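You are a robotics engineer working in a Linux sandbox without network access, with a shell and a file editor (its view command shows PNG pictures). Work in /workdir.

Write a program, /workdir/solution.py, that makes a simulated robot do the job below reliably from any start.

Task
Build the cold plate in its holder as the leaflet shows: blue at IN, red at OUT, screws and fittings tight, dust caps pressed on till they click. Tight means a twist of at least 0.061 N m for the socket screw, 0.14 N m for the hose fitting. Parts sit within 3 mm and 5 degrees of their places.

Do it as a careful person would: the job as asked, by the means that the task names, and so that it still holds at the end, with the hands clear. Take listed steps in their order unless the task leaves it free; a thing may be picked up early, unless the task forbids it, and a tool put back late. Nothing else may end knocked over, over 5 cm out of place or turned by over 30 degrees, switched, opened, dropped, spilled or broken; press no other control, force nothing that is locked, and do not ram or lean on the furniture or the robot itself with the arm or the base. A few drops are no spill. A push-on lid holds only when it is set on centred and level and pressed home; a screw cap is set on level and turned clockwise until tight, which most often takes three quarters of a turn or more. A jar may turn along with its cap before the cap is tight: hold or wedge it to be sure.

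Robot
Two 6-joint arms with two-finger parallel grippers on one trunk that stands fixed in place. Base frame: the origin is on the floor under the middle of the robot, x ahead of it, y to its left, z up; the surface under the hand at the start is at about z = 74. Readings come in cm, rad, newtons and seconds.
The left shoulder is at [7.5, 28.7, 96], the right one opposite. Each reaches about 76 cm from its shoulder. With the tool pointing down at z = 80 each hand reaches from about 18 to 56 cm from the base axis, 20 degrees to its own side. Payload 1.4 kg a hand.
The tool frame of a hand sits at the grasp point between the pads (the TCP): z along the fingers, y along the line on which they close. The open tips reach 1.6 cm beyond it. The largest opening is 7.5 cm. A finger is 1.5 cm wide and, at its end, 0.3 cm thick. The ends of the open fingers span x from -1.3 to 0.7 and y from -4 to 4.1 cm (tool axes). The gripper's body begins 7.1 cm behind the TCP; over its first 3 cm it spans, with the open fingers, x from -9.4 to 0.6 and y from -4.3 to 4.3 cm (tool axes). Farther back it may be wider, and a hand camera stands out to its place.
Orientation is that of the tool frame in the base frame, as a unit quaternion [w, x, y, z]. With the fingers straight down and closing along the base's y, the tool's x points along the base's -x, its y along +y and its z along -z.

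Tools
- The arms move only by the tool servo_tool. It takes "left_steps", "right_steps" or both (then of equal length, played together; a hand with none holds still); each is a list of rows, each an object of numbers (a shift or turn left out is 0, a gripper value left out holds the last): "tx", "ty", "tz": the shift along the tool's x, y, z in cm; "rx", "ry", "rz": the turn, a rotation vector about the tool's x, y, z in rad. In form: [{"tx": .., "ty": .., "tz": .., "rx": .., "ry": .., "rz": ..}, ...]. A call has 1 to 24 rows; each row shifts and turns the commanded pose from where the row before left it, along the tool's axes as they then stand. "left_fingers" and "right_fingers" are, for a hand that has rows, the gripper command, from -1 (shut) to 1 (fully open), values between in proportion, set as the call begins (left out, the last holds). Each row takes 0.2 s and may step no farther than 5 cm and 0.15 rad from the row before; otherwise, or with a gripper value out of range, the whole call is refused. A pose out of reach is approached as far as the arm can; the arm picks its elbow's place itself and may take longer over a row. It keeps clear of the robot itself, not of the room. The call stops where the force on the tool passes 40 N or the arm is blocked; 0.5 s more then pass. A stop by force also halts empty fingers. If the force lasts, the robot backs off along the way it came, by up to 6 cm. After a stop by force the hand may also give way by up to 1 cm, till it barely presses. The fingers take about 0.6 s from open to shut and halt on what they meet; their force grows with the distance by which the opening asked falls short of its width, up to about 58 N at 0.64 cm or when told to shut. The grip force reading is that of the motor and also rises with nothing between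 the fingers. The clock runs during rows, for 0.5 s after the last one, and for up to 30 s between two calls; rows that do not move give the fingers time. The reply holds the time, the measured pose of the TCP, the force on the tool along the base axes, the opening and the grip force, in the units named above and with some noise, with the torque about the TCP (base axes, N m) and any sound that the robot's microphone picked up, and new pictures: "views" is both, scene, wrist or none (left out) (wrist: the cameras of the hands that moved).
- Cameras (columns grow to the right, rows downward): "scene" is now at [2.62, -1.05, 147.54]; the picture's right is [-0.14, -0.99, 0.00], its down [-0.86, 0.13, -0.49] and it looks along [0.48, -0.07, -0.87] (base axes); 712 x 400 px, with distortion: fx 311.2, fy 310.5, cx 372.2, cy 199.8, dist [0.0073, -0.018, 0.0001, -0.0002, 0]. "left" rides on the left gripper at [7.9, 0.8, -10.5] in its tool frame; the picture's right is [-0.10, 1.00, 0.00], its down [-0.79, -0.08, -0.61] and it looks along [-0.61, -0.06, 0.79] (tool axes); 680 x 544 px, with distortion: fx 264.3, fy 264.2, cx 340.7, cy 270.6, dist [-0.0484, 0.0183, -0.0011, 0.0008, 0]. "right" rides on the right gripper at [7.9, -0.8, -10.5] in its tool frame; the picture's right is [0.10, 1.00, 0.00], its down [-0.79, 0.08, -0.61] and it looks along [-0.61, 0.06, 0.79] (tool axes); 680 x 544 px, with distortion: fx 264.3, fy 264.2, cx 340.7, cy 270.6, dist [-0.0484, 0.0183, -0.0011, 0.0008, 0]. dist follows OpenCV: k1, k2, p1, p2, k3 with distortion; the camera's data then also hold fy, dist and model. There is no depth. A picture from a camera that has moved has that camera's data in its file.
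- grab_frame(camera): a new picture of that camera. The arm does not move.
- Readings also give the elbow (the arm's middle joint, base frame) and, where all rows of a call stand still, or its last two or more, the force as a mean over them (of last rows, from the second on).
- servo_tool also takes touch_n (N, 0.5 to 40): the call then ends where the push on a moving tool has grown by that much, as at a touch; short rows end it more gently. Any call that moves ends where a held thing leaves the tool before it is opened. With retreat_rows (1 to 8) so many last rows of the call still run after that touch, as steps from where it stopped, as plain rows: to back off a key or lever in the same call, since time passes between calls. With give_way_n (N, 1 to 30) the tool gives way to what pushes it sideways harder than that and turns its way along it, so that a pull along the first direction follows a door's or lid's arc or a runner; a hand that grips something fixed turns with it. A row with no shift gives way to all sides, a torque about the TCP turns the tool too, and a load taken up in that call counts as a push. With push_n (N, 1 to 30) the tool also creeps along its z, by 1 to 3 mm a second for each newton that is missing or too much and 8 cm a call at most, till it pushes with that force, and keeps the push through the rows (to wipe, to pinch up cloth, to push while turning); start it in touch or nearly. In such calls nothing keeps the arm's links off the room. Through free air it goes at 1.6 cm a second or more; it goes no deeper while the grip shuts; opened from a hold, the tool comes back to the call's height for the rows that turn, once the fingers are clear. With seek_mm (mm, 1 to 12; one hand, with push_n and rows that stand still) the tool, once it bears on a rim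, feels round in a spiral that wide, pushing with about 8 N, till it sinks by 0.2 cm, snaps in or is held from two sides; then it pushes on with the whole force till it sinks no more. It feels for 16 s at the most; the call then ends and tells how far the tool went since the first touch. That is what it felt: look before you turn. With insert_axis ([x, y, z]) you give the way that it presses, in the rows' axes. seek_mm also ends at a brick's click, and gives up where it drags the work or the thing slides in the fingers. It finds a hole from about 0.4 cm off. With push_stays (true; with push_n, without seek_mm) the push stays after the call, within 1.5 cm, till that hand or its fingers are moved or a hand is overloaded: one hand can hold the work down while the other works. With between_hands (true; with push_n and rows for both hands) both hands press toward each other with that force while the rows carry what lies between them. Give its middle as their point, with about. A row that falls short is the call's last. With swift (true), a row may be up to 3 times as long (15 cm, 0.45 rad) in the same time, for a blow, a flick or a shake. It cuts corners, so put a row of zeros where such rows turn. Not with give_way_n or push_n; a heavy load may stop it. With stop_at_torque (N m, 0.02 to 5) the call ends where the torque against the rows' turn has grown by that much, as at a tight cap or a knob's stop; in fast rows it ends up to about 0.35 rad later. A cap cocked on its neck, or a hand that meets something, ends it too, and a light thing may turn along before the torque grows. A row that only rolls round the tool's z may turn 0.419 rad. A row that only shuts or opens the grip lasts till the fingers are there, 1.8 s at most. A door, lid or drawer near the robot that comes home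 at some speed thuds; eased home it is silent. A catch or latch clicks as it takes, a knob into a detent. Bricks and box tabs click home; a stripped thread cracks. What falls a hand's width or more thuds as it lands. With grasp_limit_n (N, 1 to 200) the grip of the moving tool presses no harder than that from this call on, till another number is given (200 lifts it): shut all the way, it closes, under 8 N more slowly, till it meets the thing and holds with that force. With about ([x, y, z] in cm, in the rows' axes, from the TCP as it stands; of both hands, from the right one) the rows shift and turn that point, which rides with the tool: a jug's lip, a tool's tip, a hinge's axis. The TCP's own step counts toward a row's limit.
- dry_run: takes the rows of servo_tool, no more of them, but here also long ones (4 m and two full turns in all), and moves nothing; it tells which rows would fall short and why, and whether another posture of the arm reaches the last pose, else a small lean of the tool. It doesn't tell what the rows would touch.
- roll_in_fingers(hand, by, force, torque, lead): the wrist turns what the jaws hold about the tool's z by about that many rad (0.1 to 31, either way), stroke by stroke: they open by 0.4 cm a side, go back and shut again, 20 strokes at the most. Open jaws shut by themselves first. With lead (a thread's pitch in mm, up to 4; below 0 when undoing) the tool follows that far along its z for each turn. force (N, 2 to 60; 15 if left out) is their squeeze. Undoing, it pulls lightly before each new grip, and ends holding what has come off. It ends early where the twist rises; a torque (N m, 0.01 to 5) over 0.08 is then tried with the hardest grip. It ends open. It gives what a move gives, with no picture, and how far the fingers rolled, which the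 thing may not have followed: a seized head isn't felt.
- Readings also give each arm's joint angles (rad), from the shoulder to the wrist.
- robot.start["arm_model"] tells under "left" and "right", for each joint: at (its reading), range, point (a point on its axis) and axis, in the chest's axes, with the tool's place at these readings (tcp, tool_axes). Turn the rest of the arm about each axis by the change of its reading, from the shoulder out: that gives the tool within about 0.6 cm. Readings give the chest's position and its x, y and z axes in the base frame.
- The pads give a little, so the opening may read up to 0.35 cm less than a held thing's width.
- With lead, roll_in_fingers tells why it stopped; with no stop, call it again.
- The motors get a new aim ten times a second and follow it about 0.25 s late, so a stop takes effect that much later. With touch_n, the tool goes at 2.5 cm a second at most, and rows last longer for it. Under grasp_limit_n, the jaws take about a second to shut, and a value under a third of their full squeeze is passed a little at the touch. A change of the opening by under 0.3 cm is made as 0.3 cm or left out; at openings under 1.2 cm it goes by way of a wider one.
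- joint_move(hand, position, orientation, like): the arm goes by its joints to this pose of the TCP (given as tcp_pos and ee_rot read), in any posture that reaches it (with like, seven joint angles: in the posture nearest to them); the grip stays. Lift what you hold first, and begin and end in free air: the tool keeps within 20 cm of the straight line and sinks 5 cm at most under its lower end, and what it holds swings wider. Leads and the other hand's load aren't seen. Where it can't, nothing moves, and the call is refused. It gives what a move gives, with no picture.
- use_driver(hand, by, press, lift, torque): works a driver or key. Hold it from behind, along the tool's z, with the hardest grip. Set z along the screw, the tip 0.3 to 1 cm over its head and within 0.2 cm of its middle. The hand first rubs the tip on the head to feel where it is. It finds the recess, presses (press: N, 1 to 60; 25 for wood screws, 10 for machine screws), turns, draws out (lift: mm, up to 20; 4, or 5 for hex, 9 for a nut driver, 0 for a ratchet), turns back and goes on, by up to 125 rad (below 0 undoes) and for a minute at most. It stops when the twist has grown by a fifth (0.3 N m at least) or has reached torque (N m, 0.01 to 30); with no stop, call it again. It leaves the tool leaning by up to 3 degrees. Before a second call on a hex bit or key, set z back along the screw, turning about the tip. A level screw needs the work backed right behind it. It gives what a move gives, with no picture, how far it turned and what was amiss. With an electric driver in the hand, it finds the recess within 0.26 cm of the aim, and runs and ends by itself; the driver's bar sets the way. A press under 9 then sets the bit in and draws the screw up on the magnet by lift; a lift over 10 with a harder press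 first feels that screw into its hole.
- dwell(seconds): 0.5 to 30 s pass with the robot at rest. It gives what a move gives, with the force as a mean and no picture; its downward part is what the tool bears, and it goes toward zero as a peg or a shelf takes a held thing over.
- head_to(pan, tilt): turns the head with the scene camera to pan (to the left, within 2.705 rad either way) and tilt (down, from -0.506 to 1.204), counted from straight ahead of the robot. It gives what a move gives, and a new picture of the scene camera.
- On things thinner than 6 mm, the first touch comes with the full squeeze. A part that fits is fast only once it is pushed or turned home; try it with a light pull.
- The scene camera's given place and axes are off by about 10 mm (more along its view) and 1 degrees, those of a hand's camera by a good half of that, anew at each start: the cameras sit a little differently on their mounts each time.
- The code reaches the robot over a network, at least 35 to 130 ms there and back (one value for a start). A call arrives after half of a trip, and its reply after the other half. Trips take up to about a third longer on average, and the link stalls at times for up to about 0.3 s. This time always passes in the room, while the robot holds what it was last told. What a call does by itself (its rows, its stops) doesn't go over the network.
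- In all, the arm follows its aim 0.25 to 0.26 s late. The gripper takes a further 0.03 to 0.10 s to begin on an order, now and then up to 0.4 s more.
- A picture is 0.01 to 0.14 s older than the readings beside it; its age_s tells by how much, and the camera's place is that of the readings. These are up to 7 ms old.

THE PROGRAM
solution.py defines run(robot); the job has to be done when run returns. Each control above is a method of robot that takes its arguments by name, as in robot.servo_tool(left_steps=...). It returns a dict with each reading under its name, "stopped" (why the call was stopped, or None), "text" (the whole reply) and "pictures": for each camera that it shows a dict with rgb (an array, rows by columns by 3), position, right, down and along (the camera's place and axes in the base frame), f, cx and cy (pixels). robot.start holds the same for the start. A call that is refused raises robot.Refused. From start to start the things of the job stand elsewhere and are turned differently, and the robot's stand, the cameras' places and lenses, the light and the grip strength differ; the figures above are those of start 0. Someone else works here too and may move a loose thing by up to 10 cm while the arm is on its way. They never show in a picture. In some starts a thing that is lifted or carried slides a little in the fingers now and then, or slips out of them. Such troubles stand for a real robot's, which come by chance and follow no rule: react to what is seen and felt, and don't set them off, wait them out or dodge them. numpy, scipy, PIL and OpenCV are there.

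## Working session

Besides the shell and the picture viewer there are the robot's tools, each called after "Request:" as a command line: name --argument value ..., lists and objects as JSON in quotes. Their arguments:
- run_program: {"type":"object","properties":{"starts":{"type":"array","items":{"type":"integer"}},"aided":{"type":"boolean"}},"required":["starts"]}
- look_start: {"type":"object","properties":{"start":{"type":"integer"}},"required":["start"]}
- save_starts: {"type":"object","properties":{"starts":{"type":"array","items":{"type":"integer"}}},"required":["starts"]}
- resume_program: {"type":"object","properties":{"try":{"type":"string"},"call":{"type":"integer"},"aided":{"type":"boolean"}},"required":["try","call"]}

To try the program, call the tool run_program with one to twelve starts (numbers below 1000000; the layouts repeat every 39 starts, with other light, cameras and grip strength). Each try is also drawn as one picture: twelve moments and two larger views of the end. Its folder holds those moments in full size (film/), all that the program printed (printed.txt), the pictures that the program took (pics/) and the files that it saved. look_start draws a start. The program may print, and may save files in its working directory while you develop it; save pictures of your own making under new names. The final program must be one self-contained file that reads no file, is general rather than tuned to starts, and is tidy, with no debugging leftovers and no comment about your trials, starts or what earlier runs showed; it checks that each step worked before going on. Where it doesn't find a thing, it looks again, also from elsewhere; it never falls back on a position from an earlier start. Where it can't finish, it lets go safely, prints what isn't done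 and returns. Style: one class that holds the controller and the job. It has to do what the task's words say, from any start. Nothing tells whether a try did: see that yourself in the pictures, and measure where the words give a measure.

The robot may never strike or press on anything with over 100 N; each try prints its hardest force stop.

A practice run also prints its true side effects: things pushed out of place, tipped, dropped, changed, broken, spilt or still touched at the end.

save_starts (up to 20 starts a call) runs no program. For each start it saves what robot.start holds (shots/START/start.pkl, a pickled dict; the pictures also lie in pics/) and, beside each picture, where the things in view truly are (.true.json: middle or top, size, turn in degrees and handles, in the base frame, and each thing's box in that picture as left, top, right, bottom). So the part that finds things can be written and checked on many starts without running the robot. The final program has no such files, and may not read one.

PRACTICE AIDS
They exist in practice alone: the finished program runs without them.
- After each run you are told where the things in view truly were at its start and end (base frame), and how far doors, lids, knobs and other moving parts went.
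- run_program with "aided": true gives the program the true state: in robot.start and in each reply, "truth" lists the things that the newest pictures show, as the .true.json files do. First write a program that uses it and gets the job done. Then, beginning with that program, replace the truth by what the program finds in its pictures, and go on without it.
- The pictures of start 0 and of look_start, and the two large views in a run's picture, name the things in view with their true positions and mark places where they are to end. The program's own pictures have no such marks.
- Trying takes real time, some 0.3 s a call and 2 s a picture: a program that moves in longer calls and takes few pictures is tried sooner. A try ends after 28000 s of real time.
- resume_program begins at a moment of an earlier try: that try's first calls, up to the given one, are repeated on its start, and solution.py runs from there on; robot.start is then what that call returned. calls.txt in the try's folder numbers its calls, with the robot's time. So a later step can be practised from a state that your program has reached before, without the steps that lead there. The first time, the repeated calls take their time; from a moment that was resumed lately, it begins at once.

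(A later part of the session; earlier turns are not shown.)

```bash
cd /workdir && wc -l src/*.py && ls -d 04* 
```

```text
    11 src/00_head.py
   213 src/10_geometry.py
   251 src/20_vision.py
   295 src/30_parts.py
   237 src/40_motion.py
   206 src/50_sight.py
   147 src/55_survey.py
   199 src/60_handling.py
   283 src/70_job.py
  1842 total
```

```bash
cd /workdir && cat src/30_parts.py
```

```text
# ----------------------------------------------------------------------------------------------
# The things on the bench. Each has its origin in the middle of its underside and z up when fitted.
# ----------------------------------------------------------------------------------------------

PLATE = (5.6, 2.8)
HOLDER_HEIGHT, BASE_HEIGHT, GASKET_HEIGHT, MANIFOLD_HEIGHT, FIN_HEIGHT = 0.8, 0.75, 0.2, 1.6, 1.25
POCKET_DEPTH, PIN_HEIGHT, SCREW_DEPTH, FITTING_DEPTH, CAP_SEAT = 0.25, 1.0, 1.85, 0.05, 1.5
SCREW_HOLES = ((4.8, 2.0), (-4.8, -2.0), (4.8, -2.0), (-4.8, 2.0))
RACKS = (((-5, -18), (1.7, 4.25), 1.15), ((-13, -18), (1.3, 5.8), 1.65))
PORTS = {"blue": -2.4, "red": 2.4}
TINTS = {"blue": BLUE, "red": RED}
HUES = {"blue": (200, 250), "red": (340, 370)}
PARTS = {"gasket": 1, "manifold": 1, "base": 1, "fin": 2, "blue fitting": 1, "red fitting": 1, "blue cap": 1, "red cap": 1,
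         "screw": 4}


def finger_outline(opening):
    lines = (((0.57, 0.285, 1.4), (0.57, 0.726, -1.1), EY), ((0.57, 0.861, -1.5), (0.57, 2.197, -4.7), EY),
             ((-0.585, 0.008, 1.4), (-1.77, 0.012, 0.1), -EY), ((-1.77, 0.012, 0.1), (-3.12, 0.1, -1.4), -EY),
             ((-3.12, 0.1, -1.4), (-4.73, 0.218, -3.1), -EY), ((0.5, 0.05, 1.55), (0.5, 0.25, 1.55), EZ))
    return np.vstack([line_edge((a + EY * opening / 2) * mirror, (b + EY * opening / 2) * mirror, out * mirror, DARK, 0.08, 0)
                      for a, b, out in lines for mirror in ((1, 1, 1), (1, -1, 1))])


def gripper_hulls(opening):
    """Convex pieces of the gripper, as corner points in the tool frame."""
    cuts = ((1.55, -0.6, 0, 0.28), (0.1, -1.8, 0, 0.52), (-1.4, -3.15, 0.1, 0.85), (-3.1, -4.8, 0.2, 1.55),
            (-5, -9.4, 0.2, 2.4), (-7.1, -9.4, 0, 3))
    hulls = [[(x, s * (opening / 2 + y), z) for z, back, inner, outer in pair for x in (back, 0.57) for y in (inner, outer)]
             for pair in itertools.pairwise(cuts) for s in (1, -1)]
    return hulls + [list(itertools.product((-9.4, 0.6), (-5, 5), (-6.3, -10)))]


def holder_outline(eye):
    top = HOLDER_HEIGHT
    edges = [patch_edge((0, 0, top - 0.14), (5.23, 8.22), YELLOW), patch_edge((-4.31, 2.4, top), (0.615, 1.4), BLUE),
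             patch_edge((-4.31, -2.4, top), (0.615, 1.4), RED)]
    return np.vstack(edges + [ring_edge((x, y, top + 0.18), 0.125, DARK, 8) for x in (4.5, -4.5) for y in (7.5, -7.5)])


def bench_outline(eye):
    """The holder together with the dark racks beside it, which still show where glare washes the holder out."""
    edges = [holder_outline(eye)]
    for centre, (x, y), height in RACKS:
        for n, a, b in list(sides((x, y)))[:2]:
            lift = np.r_[centre, height * ((eye[:2] - centre) @ n[:2] < x)]
            edges.append(line_edge(a + lift, b + lift, n, DARK, 0.15))
    return np.vstack(edges)


def leaflet_outline(eye):
    """The board leans back from the front edge of its foot; the foot's other edges show from behind."""
    board = np.array([(-9.65, 21, 0), (-9.65, -21, 0), (4.4, -21, 26.3), (4.4, 21, 26.3)])
    edges = [line_edge(a, b, unit(a + b - 2 * board.mean(0)), BRIGHT if eye[0] < 0 else ANY, 1)
             for a, b in zip(board, np.roll(board, -1, 0))]
    foot = [line_edge(a, b, n, BRIGHT, 1) for n, a, b in sides((9.65, 21)) if n[0] >= 0]
    return np.vstack(edges if eye[0] < 0 else edges[1:] + foot)


def hole_edges(height, radius, tint):
    return [ring_edge((x, y, height), radius, tint, 12) for x, y in SCREW_HOLES]


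def base_outline(eye):
    edges = [patch_edge(BASE_HEIGHT * EZ, PLATE, ANY)] + hole_edges(BASE_HEIGHT, 0.21, DARK)
    for x, (n, a, b) in itertools.product((2.1, -2.1), sides((1.62, 1.32))):
        centre = np.array([x, 0, BASE_HEIGHT])
        if unit(eye - centre) @ n < -0.4:
            edges.append(line_edge(a + centre, b + centre, n, DARK))
    return np.vstack(edges)


def fin_outline(eye):
    edges = [patch_edge(FIN_HEIGHT * EZ, (1.6, 1.3), ANY, 0.12)]
    for n, a, b in sides((1.6, 1.3)):
        if (eye - a) @ n > 0:
            edges.append(line_edge(a + 0.03 * EZ, b + 0.03 * EZ, n, ANY))
            for corner, out in ((a, a - b), (b, b - a)):
                if (eye - corner) @ out < 0:
                    edges.append(line_edge(corner, corner + FIN_HEIGHT * EZ, unit(corner), ANY))
    return np.vstack(edges)


def gasket_outline(eye):
    """Where an outer wall of the gasket shows, the green ends at that wall's foot."""
    hollow = np.negative(GREEN)
    outer = patch_edge(GASKET_HEIGHT * EZ, PLATE, GREEN)
    outer[np.sum((eye - outer[:, :3]) * outer[:, 6:9], 1) > 0, 2] = 0.03
    holes = hole_edges(GASKET_HEIGHT, 0.26, hollow) + [ring_edge((x, 0, GASKET_HEIGHT), 0.21, hollow, 12) for x in (4.9, -4.9)]
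    return np.vstack(holes + [outer, patch_edge(GASKET_HEIGHT * EZ, (3.95, 1.46), hollow)])


def manifold_outline(eye):
    top = MANIFOLD_HEIGHT
    edges = hole_edges(top, 0.25, DARK) + [ring_edge((x, 0, top), 0.19, DARK, 12) for x in (4.9, -4.9)]
    edges += [line_edge(a + top * EZ, b + top * EZ, n, ANY if (eye - a) @ n > 0 else DARK) for n, a, b in sides(PLATE)]
    for colour, x in PORTS.items():
        edges += [ring_edge((x, 0, top + 0.02), 1.52, TINTS[colour], 24), ring_edge((x, 0, top), 0.65, DARK),
                  ring_edge((x, 0, top + 0.02), 1.11, np.negative(TINTS[colour]), 24)]
    return np.vstack(edges)


def brightness(view, T, points):
    return sample(view.image, project(view, apply(T, points))).max(1)


def screw_telltale(view, T):
    """From -1 to 1, how well the picture bears out the way round that a screw lies: its head shines."""
    head, tip = (np.percentile(brightness(view, T, box_hulls([block((0.3, 0.3), z + 0.4, foot=z)], 0)[0]), 90) for z in (2.25, 0.1))
    return np.clip(3 * (head - tip) / (head + tip + 0.05), -1, 1)


def cap_telltale(view, T):
    """From -1 to 1, how well the picture bears out the way round that a cap lies: its mouth is dark."""
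    facing = unit(apply(inverse(T), view.T[:3, 3]) - EZ)[2]
    inner, rim = (np.median(brightness(view, T, ring_edge(2 * EZ * (facing > 0), r, ANY)[:, :3])) for r in (0.2, 0.56))
    return np.clip(8 * (inner / (rim + 0.01) - 0.8), -1, 1) * np.clip(2.5 * facing, -1, 1) ** 3


def block(half, height, centre=(0, 0), foot=0.0):
    return pose((*centre, (foot + height) / 2)), (*half, (height - foot) / 2)


def box_hulls(boxes, margin):
    lattice = np.array(list(itertools.product((1, 0.5, 0, -0.5, -1), repeat=3)))
    return [apply(frame, lattice * np.add(half, margin)) for frame, half in boxes]


HANDLING = {"telltale": None, "drop": 0, "within": 0.06, "circles": (), "snug": False, "press": 0}


def flat_shape(outline, half, height, *extras, **handling):
    return SimpleNamespace(outline=outline, half=half, height=height, profile=None, boxes=[block(half, height), *extras],
                           **{**HANDLING, **handling})


def turned_shape(*profile, **handling):
    return SimpleNamespace(outline=lambda eye: turned_outline(profile, eye), height=profile[-1][2], profile=profile,
                           half=(max(row[1] for row in profile),) * 2,
                           boxes=[block((0.9 * max(r0, r1),) * 2, z1, foot=z0) for z0, r0, z1, r1, _ in profile],
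                           **{**HANDLING, **handling})


# Handling: the squeeze (N); how high the fingertips are on the standing part; where along its axis they
# take the lying part, the best place first; its tilt and its middle's height at rest on its side.
# Mounting, as heights over the seat: where it is lined up (gate), where it is let go (drop) and how far
# off it may be seen to end (slack). Where it sticks it is worked in by circles of a radius and a force each.
# A push fit is pressed home with a force (press).
SHAPES = {
    "holder": flat_shape(holder_outline, (5.2, 8.2), HOLDER_HEIGHT,
                         *(block((0.55, 0.6), HOLDER_HEIGHT + 0.55, (x, y)) for x in (2.65, -2.65) for y in (5.4, -5.4))),
    "bench": flat_shape(bench_outline, (5.2, 8.2), HOLDER_HEIGHT),
    "leaflet": SimpleNamespace(outline=leaflet_outline, half=(9.65, 21), height=0, profile=None, telltale=None, boxes=[
        block((9.65, 21), 0.3), (pose((-2.6, 0, 13.2), rot(0.49 * EY)), (0.8, 21.5, 15.5)),
        (pose((1.6, 0, 8), rot(-0.4 * EY)), (4.5, 15, 13))]),
    "base": flat_shape(base_outline, PLATE, BASE_HEIGHT,
                       *(block((0.2, 0.2), BASE_HEIGHT + PIN_HEIGHT, (x, 0)) for x in (4.9, -4.9)),
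                       hues=(10, 44), squeeze=50, tips=0.08, gate=0.75, slack=0.35, circles=((0.2, 2), (0.4, 2))),
    "fin": flat_shape(fin_outline, (1.6, 1.3), FIN_HEIGHT, hues=(10, 44), squeeze=12, tips=0.42, gate=0.6, within=0.1,
                      slack=0.15, snug=True, press=22),
    "gasket": flat_shape(gasket_outline, PLATE, GASKET_HEIGHT, hues=(100, 160), squeeze=6, tips=-0.3,
                         gate=1.15, drop=0.45, slack=0.35),
    "manifold": flat_shape(manifold_outline, PLATE, MANIFOLD_HEIGHT, hues=(200, 370), squeeze=40, tips=0.3,
                           gate=1.0, slack=0.5, circles=((0.2, 2), (0.4, 2))),
    "screw": turned_shape((0, 0.17, 0.1, 0.25, ANY), (0.1, 0.25, 2.2, 0.25, ANY), (2.2, 0.425, 2.7, 0.425, ANY),
                          hues=None, telltale=screw_telltale, squeeze=30, tips=1.95, waists=(2.45, 1.4, 0.6),
                          rest=1.49, side_height=0.33, gate=2.1, drop=1.25, slack=0.4),
    **{f"{colour} fitting": turned_shape((0, 0.62, 0.45, 0.62, ANY), (0.45, 1.09, 1.5, 1.09, tint), (1.5, 0.45, 3.2, 0.45, ANY),
                                         hues=HUES[colour], squeeze=30, tips=1.9, waists=(2.75, 1.0),
                                         rest=math.pi / 2, side_height=1.09, gate=0.3, drop=-0.1, slack=0.25,
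                                         circles=((0.2, 1),))
       for colour, tint in TINTS.items()},
    **{f"{colour} cap": turned_shape((0, 0.7, 1.85, 0.7, tint), (1.85, 0.7, 2.0, 0.55, tint),
                                     hues=HUES[colour], telltale=cap_telltale, squeeze=15, tips=0.9, waists=(1.45,),
                                     rest=math.pi / 2, side_height=0.7, gate=1.95, drop=0.5, slack=0.15,
                                     circles=((0.1, 2), (0.2, 3), (0.3, 4)), press=30)
       for colour, tint in TINTS.items()},
}

# Threads: the twist that counts as tight (N m), the turns and the way down to there (cm), the width that the
# fingers turn it by, and how high over the manifold their tips stay.
THREADS = {"screw": SimpleNamespace(torque=0.061, turns=4.0, way=0.34, width=0.85, tips=0.1),
           **{f"{colour} fitting": SimpleNamespace(torque=0.14, turns=3.0, way=0.4, width=2.15, tips=0.25) for colour in TINTS}}

# What is bolted to the bench round the holder: the gasket's stand, two racks and the driver in its block.
FIXTURES = [block((3.3, 0.45), 1.7, (-12, y)) for y in (15, 21)] + [
    box for centre, (x, y), height in (((-12, 18), (1.6, 4.5), 1.2), *RACKS, ((-3.5, -32), (1.9, 1.9), 13.6))
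    for box in (block((x, y), height, centre), block((x, y + 1.3), 0.2, centre))]
RACK_HOLES = [(-13, -18 + y) for y in (-4.5, -1.5, 1.5, 4.5)] + [(-5, -16), (-5, -20)]
GASKET_STAND, BENCH_STEP = 1.7, 0.25
BENCH = np.stack(np.meshgrid(np.arange(-21, 24, BENCH_STEP), np.arange(-44, 52, BENCH_STEP), 0), -1)[:, :, 0]
# Of these things only some pieces have colours like a part's.
COLOURED = {"holder": [block((0.6, 3.8), 0.9, (-4.3, 0))], "fixtures": FIXTURES[-2:], "screw": [],
            "leaflet": SHAPES["leaflet"].boxes[1:2]}


def make_thing(kind, T, boxes=None):
    """A thing on the bench, sure once its pose is measured from near; the mark makes it equal to itself alone."""
    shape = SHAPES.get(kind)
    return SimpleNamespace(mark=object(), kind=kind, T=T, shape=shape, boxes=boxes or shape.boxes, fitted=False, sure=False,
                           turned=0.0, twists=[0.05])


def middle(thing):
    return apply(thing.T, EZ * thing.shape.height / 2)


def standing(thing):
    return thing.T[2, 2] > 0.9


def misfit(thing, seat):
    """How far a part is beside its seat and how far over it, at its worst corner or along its axis."""
    shape = thing.shape
    points = [(0, 0, 0), EZ * shape.height / 2] if shape.profile else corners(shape.half)
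    gaps = apply(thing.T, points) - apply(seat, points)
    return norm(gaps[:, :2]).max(), gaps[:, 2].max()


def lying(centre, heading, tilt, height):
    """The pose of a turned part round that centre, its top tipped by tilt toward the heading."""
    return pose(centre, rot(EZ * heading) @ rot(EY * tilt)) @ pose(-EZ * height / 2)


def grip_pose(point, tip_height, heading, lean):
    """The tool pose with the pinch over the point and the fingers' lowest corner at that height."""
    R = attitude(heading, lean)
    pinch = R @ (np.clip(0.6 * lean, -0.45, 0.35), 0, 1.25)
    drop = 1.55 * math.cos(lean) + 0.58 * abs(math.sin(lean))
    return pose((point[0] - pinch[0], point[1] - pinch[1], tip_height + drop), R)


def grip_ways(thing):
    """The ways to take a thing as it lies. Those with a flaw will only do for laying it elsewhere."""
    T, shape = thing.T, thing.shape
    if shape.profile:
        widths = [2 * next(r for _, r, top, _, _ in shape.profile if top > z) for z in shape.waists]
        if standing(thing):
            point = apply(T, EZ * shape.waists[0])
            return [SimpleNamespace(point=point, tips=point[2] + shape.tips - shape.waists[0], heading=heading,
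                                    width=widths[0], flaw=0, skew=0) for heading in np.arange(-2.4, 2.5, 0.3)]
        along = yaw_of(T[:3, 2])
        floor = T[2, 3] + min(z * T[2, 2] - r * norm(T[2, :2]) for row in shape.profile for z, r in (row[:2], row[2:4]))
        holds = [(apply(T, EZ * z), 0, width, 0.2 * k) for k, (z, width) in enumerate(zip(shape.waists, widths))]
        holds = [(point, max(point[2] - depth, floor), turn, width, flaw + 2 * (0.55 - depth)) for depth in (0.55, 0.2)
                 for point, turn, width, flaw in holds + [(middle(thing), 1, shape.height, 0.6)]]
    else:
        along, tips = yaw_of(T[:3, 0]), T[2, 3] + shape.tips
        holds = [(T[:3, 3], tips, turn, 2 * shape.half[1 - turn], 0) for turn in (0, 1) if shape.half[1 - turn] < 3]
    return [SimpleNamespace(point=point, tips=tips, heading=along + (turn + back) * math.pi / 2 + skew, width=width,
                            flaw=flaw + 6 * abs(skew), skew=abs(skew))
            for point, tips, turn, width, flaw in holds for back in (0, 2) for skew in (0, 0.18, -0.18, 0.36, -0.36)]


def resting_poses(thing):
    """The poses in which a thing stays put on the table, at the base frame's origin."""
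    shape = thing.shape
    if not shape.profile:
        return [pose(TABLE * EZ)]
    on_side = lying((TABLE + shape.side_height) * EZ, 0, shape.rest, shape.height)
    return [on_side] if thing.kind == "screw" or not standing(thing) else [pose(TABLE * EZ), on_side]


def likely_poses(kind, spot, floor):
    """The poses, all ways round, in which a part may be found with its middle over a spot on the bench."""
    shape, (x, y) = SHAPES[kind], spot[:2]
    if not shape.profile:
        return [flat(x, y, z, turn) for z in [floor] + [TABLE + GASKET_STAND] * (kind == "gasket")
                for turn in np.arange(0, 6.28 if kind == "manifold" else 3.14, 0.131)]
    ways = [(shape.rest, shape.side_height)] + [(1.97, 1.0), (1.2, 1.4), (0.8, 1.5)] * ("fitting" in kind)
    return [pose((x, y, floor + 0.35))] + [lying((x, y, floor + z), turn, tilt, shape.height)
                                           for tilt, z in ways for turn in np.arange(0, 6.28, 0.2095)]


def perched_poses(thing):
    """The poses in which a flat part may be left that has missed its seat: a little turned, and raised at one side or all over."""
    tips = [(0 * EZ, rise) for rise in (0.25, 1.0)]
    tips += [(sign * axis * rise / half, min(rise, 0.5)) for axis, half in zip((EY, EX), thing.shape.half)
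             for sign in (1, -1) for rise in (0.15, 0.35, 0.7, 1.15) if rise < 0.45 * half]
    return [] if thing.shape.profile else [thing.T @ flat(0, 0, rise, turn) @ pose(0 * EZ, rot(tip))
                                           for tip, rise in tips for turn in np.arange(-0.3, 0.31, 0.1)]


def cornered(seat, corner, tip=1.0, turn=0.0):
    """A block's pose in its seat, but tipped down at one corner and turned about that."""
    return seat @ turned_about(np.eye(4), corner, 0.07 * tip * np.cross(EZ, np.sign(corner)) + turn * EZ)


def squared_up(thing, grasp):
    """The pose that a thing takes in the tool frame as the jaws close on it from that one."""
    across = grasp[1, :3] * (1, 1, 0) if thing.shape.profile and abs(grasp[1, 2]) < 0.7 else np.round(grasp[1, :3])
    grasp = turned_about(grasp, PINCH, np.cross(grasp[:3, :3] @ unit(across), EY))
    return shifted(grasp, -EY * apply(grasp, EZ * thing.shape.height / 2))
```

```bash
cd /workdir && cat src/70_job.py
```

```text
    # ---- mounting ----------------------------------------------------------------------------

    def mount(self, hand, seats):
        """Sets the held part into the handiest of the seats and lets go. A snug one goes in by a corner near the wrist."""
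        arm, shape, eyes = self.arms[hand], self.arms[hand].held.shape, [hand]
        around = self.surroundings(hand, self.assembly(), alone=True)
        seat = max(seats, key=lambda T: self.handiness(arm.grip, shifted(T, shape.drop * EZ), around))
        dips = sorted(corners(np.multiply(shape.half, shape.snug)),
                      key=lambda point: point @ arm.grip.hold[:3, 2] - self.handiness(arm.grip, cornered(seat, point), around))
        hovers = [shifted(cornered(seat @ pose(-INSET * np.sign(corner)), corner), shape.gate * EZ) for corner in dips]
        self.travel(hand, shifted(hovers[0], 2.8 * EZ) @ inverse(arm.grasp))
        self.slide(hand, shifted(hovers[0], 1.2 * EZ) @ inverse(arm.grasp), 0.7)
        if self.witness(OTHER[hand], apply(hovers[0], 0.3 * shape.height * EZ)):
            eyes.insert(0, OTHER[hand])
        for k in (0, 1, 0, 1):
            self.line_up(hand, hovers[k], eyes, shape.within)
            self.clicked = False
            if self.nest(hand, seat, dips[k]) if shape.snug else self.insert(hand, shifted(seat, shape.drop * EZ)):
                self.check_grasp(hand, *(self.anchor(eye, self.look(eye)) for eye in eyes))
                aside, above = misfit(arm.held, seat)
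                if self.clicked or max(aside, above - max(shape.drop, 0) - 0.11) < shape.slack:
                    return self.finish(hand, seat)
            self.slide(hand, shifted(seat, (shape.gate + 0.8) * EZ) @ inverse(arm.grasp), 0.5, push=0)
        raise RuntimeError(f"the {arm.held.kind} does not go into its seat")

    def insert(self, hand, goal):
        """Lets the held part down to its goal, working it in where it sticks; tells if it has come so far."""
        arm = self.arms[hand]
        T = goal @ inverse(arm.grasp)
        self.lower(hand, T[2, 3])
        for radius, push in arm.held.shape.circles:
            if self.tool(hand)[2, 3] > T[2, 3] + 0.2:
                self.circle(hand, T, radius, push)
        return self.clicked or self.tool(hand)[2, 3] < T[2, 3] + 0.28

    def nest(self, hand, seat, corner):
        """Dips a corner of the held block into its pocket, shoves it to both walls and rights it; tells if it is low enough.

        The arm is softest along the line of the jaws, so the block goes that way first, while no wall rubs on it.
        """
        grasp = self.arms[hand].grasp
        along, across = sorted((seat[:3, :3] * np.sign(corner)).T[:2], key=lambda way: abs(way @ self.tool(hand)[:3, 1]))

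        def height():
            return apply(self.tool(hand) @ grasp, corner)[2] - seat[2, 3]
        self.lower(hand, self.tool(hand)[2, 3] - height() + 0.05, 0.3)
        for push, shove, back, steps in ((1.5, 4.5 * across, INSET, [(1, 0)] * 2), (1.5, 2.5 * across + 3 * along, 0, [(1, 0)] * 2),
                                         (5, 3 * across + 2 * along, 0, [(0.7, 0.02), (0.4, -0.02), (0.2, 0.02), (0, -0.02), (0, 0)]),
                                         (11, 0, 0, [(0, 0.02), (0, -0.02), (0, 0)])):
            level = shifted(seat, height() * EZ - back * along)
            self.move(hand, [self.solve(hand, cornered(level, corner, *step) @ inverse(grasp)) for step in steps],
                      push=push, shove=shove)
        return height() < POCKET_DEPTH

    def finish(self, hand, seat):
        """Lets go of a part in its seat. A cap is first pressed on till it clicks, a fin is pressed home afterwards."""
        thing = self.arms[hand].held
        if "cap" in thing.kind:
            self.let_go(hand)
            self.set_fingers(hand, 0, 40)
            self.press(hand, thing.shape.press)
            thing.T, thing.fitted = seat, self.clicked
        self.release(hand)
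        if thing.kind == "fin":
            thing.T = seat
            self.press_home(hand, thing)

    def press_home(self, hand, thing):
        """Presses on a part's top with the fingertips, the hand in line with the arm and as upright as it can be."""
        point, self.clicked = apply(thing.T, thing.shape.height * EZ), False
        poses = [grip_pose(point, point[2], self.bearing(hand, point), lean) for lean in np.arange(0, 0.9, 0.05)]
        T = max(poses, key=lambda T: self.comfort(hand, T) - 10 * T[2, 2])
        self.park(OTHER[hand])
        self.travel(hand, shifted(T, 2 * EZ), 0.4)
        self.anchor(hand, self.look(hand))
        self.settle(hand, shifted(T, 0.5 * EZ), 0.2, PINCH, 0)
        self.lower(hand, T[2, 3] - 0.2, 0.4)
        self.press(hand, thing.shape.press)
        self.slide(hand, shifted(T, 3.5 * EZ), 1.0)

    def gauge(self, thing, seat):
        """Measures from near how far a part is beside its seat and how far over it."""
        thing.T, spread = seat, (0.15, 0.15, 0.2, 0.04, 0.04, 0.04)
        views = self.close_views(thing, slope=0.7)
        guesses = [shifted(seat, rise * EZ) for rise in (0, 0.3, 0.6)]
        guesses.append(self.match(thing, views, guesses + perched_poses(thing), 2.8, spread).T)
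        fits = [fit_pose(views, T, self.outline(thing, at=T), spread, (5, 3, 2, 2)) for T in guesses if views]
        fit = max(fits, key=lambda fit: fit.score + 0.08 * (fit is fits[0]), default=None)
        if not fit or fit.score < 0.35:
            return np.inf, np.inf
        thing.T = fit.T
        return misfit(thing, seat)

    def check_seat(self, thing, seats):
        """Counts the part in if it is seen to sit in one of the seats. A push fit that stands proud is first pressed again."""
        seat = min(seats, key=lambda T: norm(offset(thing.T, T)))
        if thing.fitted or norm(seat[:3, 3] - thing.T[:3, 3]) > 2.5:
            return
        aside, above = self.gauge(thing, seat)
        if thing.shape.press and aside < 0.3 and above > thing.shape.slack:
            self.press_home(nearer_hand(middle(thing)), thing)
            aside, above = (0, 0) if self.clicked else self.gauge(thing, seat)
        thing.fitted = aside < 0.3 and above < thing.shape.slack
        if thing.fitted:
            thing.T = seat if thing.shape.profile else flat(*thing.T[:2, 3], seat[2, 3], yaw_of(thing.T[:3, 0]))

    # ---- tightening --------------------------------------------------------------------------

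    def strokes(self, thing):
        """The hand and the tool poses of the handiest clockwise stroke round a screw or a fitting."""
        thread, point, options = THREADS[thing.kind], thing.T[:3, 3], []
        plates = [t for t in self.assembly() if t.shape.half == PLATE]
        tips = max(t.T[2, 3] + t.shape.height for t in plates) + thread.tips
        for hand, lean in itertools.product(HANDS, np.arange(-0.1, 1, 0.15)):
            around = self.surroundings(hand, plates, thing, alone=True)
            poses = [grip_pose(point, tips, self.bearing(hand, point) + turn, lean) for turn in STROKE_STEP * np.arange(11, -12, -1)]
            for free, run in itertools.groupby(poses, lambda T: self.ease(hand, T, thread.width + 1.3, around) > 2.4):
                run = list(run)
                if free and len(run) > 4:
                    options.append((len(run) - 12 * abs(lean - 0.2) + 3 * self.comfort(hand, np.array(run)).mean(), hand, run))
        if not options:
            raise RuntimeError(f"no hand has room to turn the {thing.kind}")
        return max(options, key=lambda option: option[0])[1:]

    def twisted(self, hand, thing):
        """Tells if the hand reads well more than the tight twist, beyond what it reads while the part runs free."""
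        limit = np.clip(np.median(thing.twists), 0.04, 0.09) + 1.25 * THREADS[thing.kind].torque
        readings = [self.now[hand + "_ft_torque"][2]]
        while len(readings) < 3 and np.mean(readings) > limit - 0.015:
            readings.append(self.call("dwell", seconds=0.5)[hand + "_ft_torque"][2])
        return np.mean(readings) > limit

    def tighten(self, thing):
        """Turns a screw or a fitting down with the fingertips, the last of the way in short steps, until it twice feels tight."""
        thread, (hand, arc) = THREADS[thing.kind], self.strokes(thing)
        opening, run_in, signs = thread.width + 1.1, 2 * math.pi * thread.turns - 0.5, 0
        self.park(OTHER[hand])
        self.travel(hand, shifted(arc[0], 3.5 * EZ), opening)
        self.anchor(hand, self.look(hand))
        for _ in range(int((max(run_in - thing.turned, 0) + 12) / STROKE_STEP / len(arc))):
            if norm(offset(self.tool(hand) @ pose(PINCH), arc[0] @ pose(PINCH))[:3] * (1, 1, 0.3)) > 0.17:
                self.settle(hand, shifted(arc[0], 0.1 * EZ), 0.1, PINCH, 0)
            self.lower(hand, arc[0][2, 3] + 0.07, 0.4)
            firm = thing.turned + STROKE_STEP * len(arc) > run_in
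            if not -0.45 < self.set_fingers(hand, 0, 200 if firm else 30, thread.width - 0.1) - thread.width < 0.2:
                raise RuntimeError(f"the fingers have missed the {thing.kind}")
            done = 0
            while done < len(arc) - 1 and signs < 2:
                stop = min(done + max(2, int((run_in - thing.turned) / STROKE_STEP)), len(arc) - 1)
                stopped = self.move(hand, [self.solve(hand, T) for T in arc[done + 1:stop + 1]], push=0)["stopped"]
                stop = int(np.argmin([norm(offset(self.tool(hand), T)[3:]) for T in arc])) if stopped else stop
                thing.turned, done = thing.turned + (stop - done) * STROKE_STEP, stop
                if stopped:
                    break
                if thing.turned < run_in:
                    thing.twists.append(self.now[hand + "_ft_torque"][2])
                else:
                    signs += self.twisted(hand, thing)
            if signs == 2:
                thing.T = shifted(thing.T, -thread.way * EZ)
                return self.release(hand, 1.1)
            self.set_fingers(hand, opening)
            self.move(hand, [self.solve(hand, T) for T in arc[done::-1]])
        raise RuntimeError(f"the {thing.kind} does not come tight")

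    # ---- the job -----------------------------------------------------------------------------

    def recover(self):
        """After a mishap: lifts the hands off the work, and lays what one still holds on the table."""
        for hand, arm in self.arms.items():
            if self.tool(hand)[2, 3] < TABLE + 9:
                if not arm.held:
                    self.set_fingers(hand, self.opening(hand) + 0.6)
                self.move(hand, [self.raised(hand, self.tool(hand), self.tool(hand)[2, 3] + rise) for rise in (1, 2, 3)], push=0)
        for hand, arm in self.arms.items():
            if arm.held:
                self.park(OTHER[hand])
                around = {hand: self.surroundings(hand)}
                place = self.detour(arm.held, [arm.grip], [], around, around)[1] if arm.held.shape.profile else None
                self.set_down(hand, arm.grip.origin if place is None else place)

    def put_aside(self, thing):
        """Moves a loose thing to a free part of the table; tells if there was a way to try."""
        grip, place = self.plan(thing, [])
        if grip and self.take(thing, grip):
            self.set_down(grip.hand, place)
        return grip is not None

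    def loose(self):
        """All the parts that are still to be mounted, each measured where it lies now."""
        return [thing for kind in PARTS if not all(t.fitted for t in self.known(kind)) for thing in self.locate(kind)]

    def advance(self, kind, seats):
        """Does the next thing toward having such a part in a seat: clears the holder, makes room, regrips or mounts."""
        parts, loose = self.locate(kind), self.loose()
        for thing in loose:
            if thing not in parts and np.all(np.abs(apply(inverse(self.holder.T), middle(thing))[:2]) < (6, 9)):
                if self.put_aside(thing):
                    return
        for thing in sorted(parts, key=lambda thing: thing is not self.workpiece):
            grip, place = self.plan(thing, [shifted(seat, thing.shape.drop * EZ) for seat in seats])
            if grip:
                self.workpiece = thing
                if self.take(thing, grip):
                    self.mount(grip.hand, seats) if place is None else self.set_down(grip.hand, place)
                return
            thing.sure = False
        neighbours = [(norm(middle(thing) - middle(part)), thing) for thing in loose for part in parts if thing not in parts]
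        if not any(self.put_aside(thing) for _, thing in sorted(neighbours, key=lambda pair: pair[0])[:3]):
            raise RuntimeError(f"the {kind} is not to be " + ("reached" if parts else "found"))

    def install(self, kind, seat, ways=1):
        """Mounts a part of that kind in the seat, which takes it so many ways round, and gives the part."""
        seats, self.workpiece = [seat @ flat(0, 0, 0, 2 * math.pi * k / ways) for k in range(ways)], None
        for _ in range(12):
            self.attempt(self.advance, kind, seats)
            if self.workpiece in self.things:
                self.attempt(self.check_seat, self.workpiece, seats)
                if self.workpiece.fitted:
                    return self.workpiece
        raise RuntimeError(f"the {kind} could not be mounted")

    def attempt(self, step, *arguments):
        """Tells if the step went through; after a mishap it leaves the hands empty and clear."""
        for action in [lambda: step(*arguments)] + [self.recover] * 3:
            try:
                action()
                return action != self.recover
            except (RuntimeError, self.robot.Refused) as mishap:
                print("Mishap:", mishap)
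        raise RuntimeError("the hands cannot be freed")

    def prepare(self):
        """Learns the bench and the arms' errors."""
        for hand, arm in self.arms.items():
            self.park(hand)
            arm.errors, arm.sightings = ERROR_MEAN.copy(), []
        self.find_bench()
        for hand in HANDS:
            self.calibrate(hand)
            self.park(hand)

    def insist(self, step, *arguments):
        if not any(self.attempt(step, *arguments) for _ in range(4)):
            raise RuntimeError(f"the step '{step.__name__}' keeps failing")

    def build(self):
        """Goes through the leaflet's steps in their order."""
        self.insist(self.prepare)
        base = self.install("base", self.holder.T @ flat(0, 0, HOLDER_HEIGHT, -math.pi / 2), 2)
        stack = base.T @ flat(0, 0, BASE_HEIGHT, math.pi * (base.T[:3, 0] @ self.holder.T[:3, 1] > 0))
        self.to_do.remove("base")
        for x in (2.1, -2.1):
            self.install("fin", stack @ pose((x, 0, -POCKET_DEPTH)), 2)
        self.to_do.remove("fins")
        self.install("gasket", stack, 2)
        self.to_do.remove("gasket")
        top = self.install("manifold", stack @ pose(GASKET_HEIGHT * EZ)).T @ pose(MANIFOLD_HEIGHT * EZ)
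        self.to_do.remove("manifold")
        for screw in [self.install("screw", top @ pose((x, y, -SCREW_DEPTH)), ANY_WAY) for x, y in SCREW_HOLES]:
            self.insist(self.tighten, screw)
        self.to_do.remove("screws")
        for colour, x in PORTS.items():
            self.insist(self.tighten, self.install(f"{colour} fitting", top @ pose((x, 0, -FITTING_DEPTH)), ANY_WAY))
        self.to_do.remove("fittings")
        for colour in PORTS:
            self.install(f"{colour} cap", self.known(f"{colour} fitting")[0].T @ pose(CAP_SEAT * EZ), ANY_WAY)
        self.to_do.remove("dust caps")

    def work(self):
        """Builds the cold plate as far as it can be built, and takes the hands away."""
        try:
            self.build()
        except (RuntimeError, self.robot.Refused) as trouble:
            print(f"Stopped because {trouble}. Not done: {', '.join(self.to_do)}.")
        with contextlib.suppress(RuntimeError):
            for hand in HANDS:
                self.attempt(self.park, hand)


def run(robot):
    Assembler(robot).work()
```

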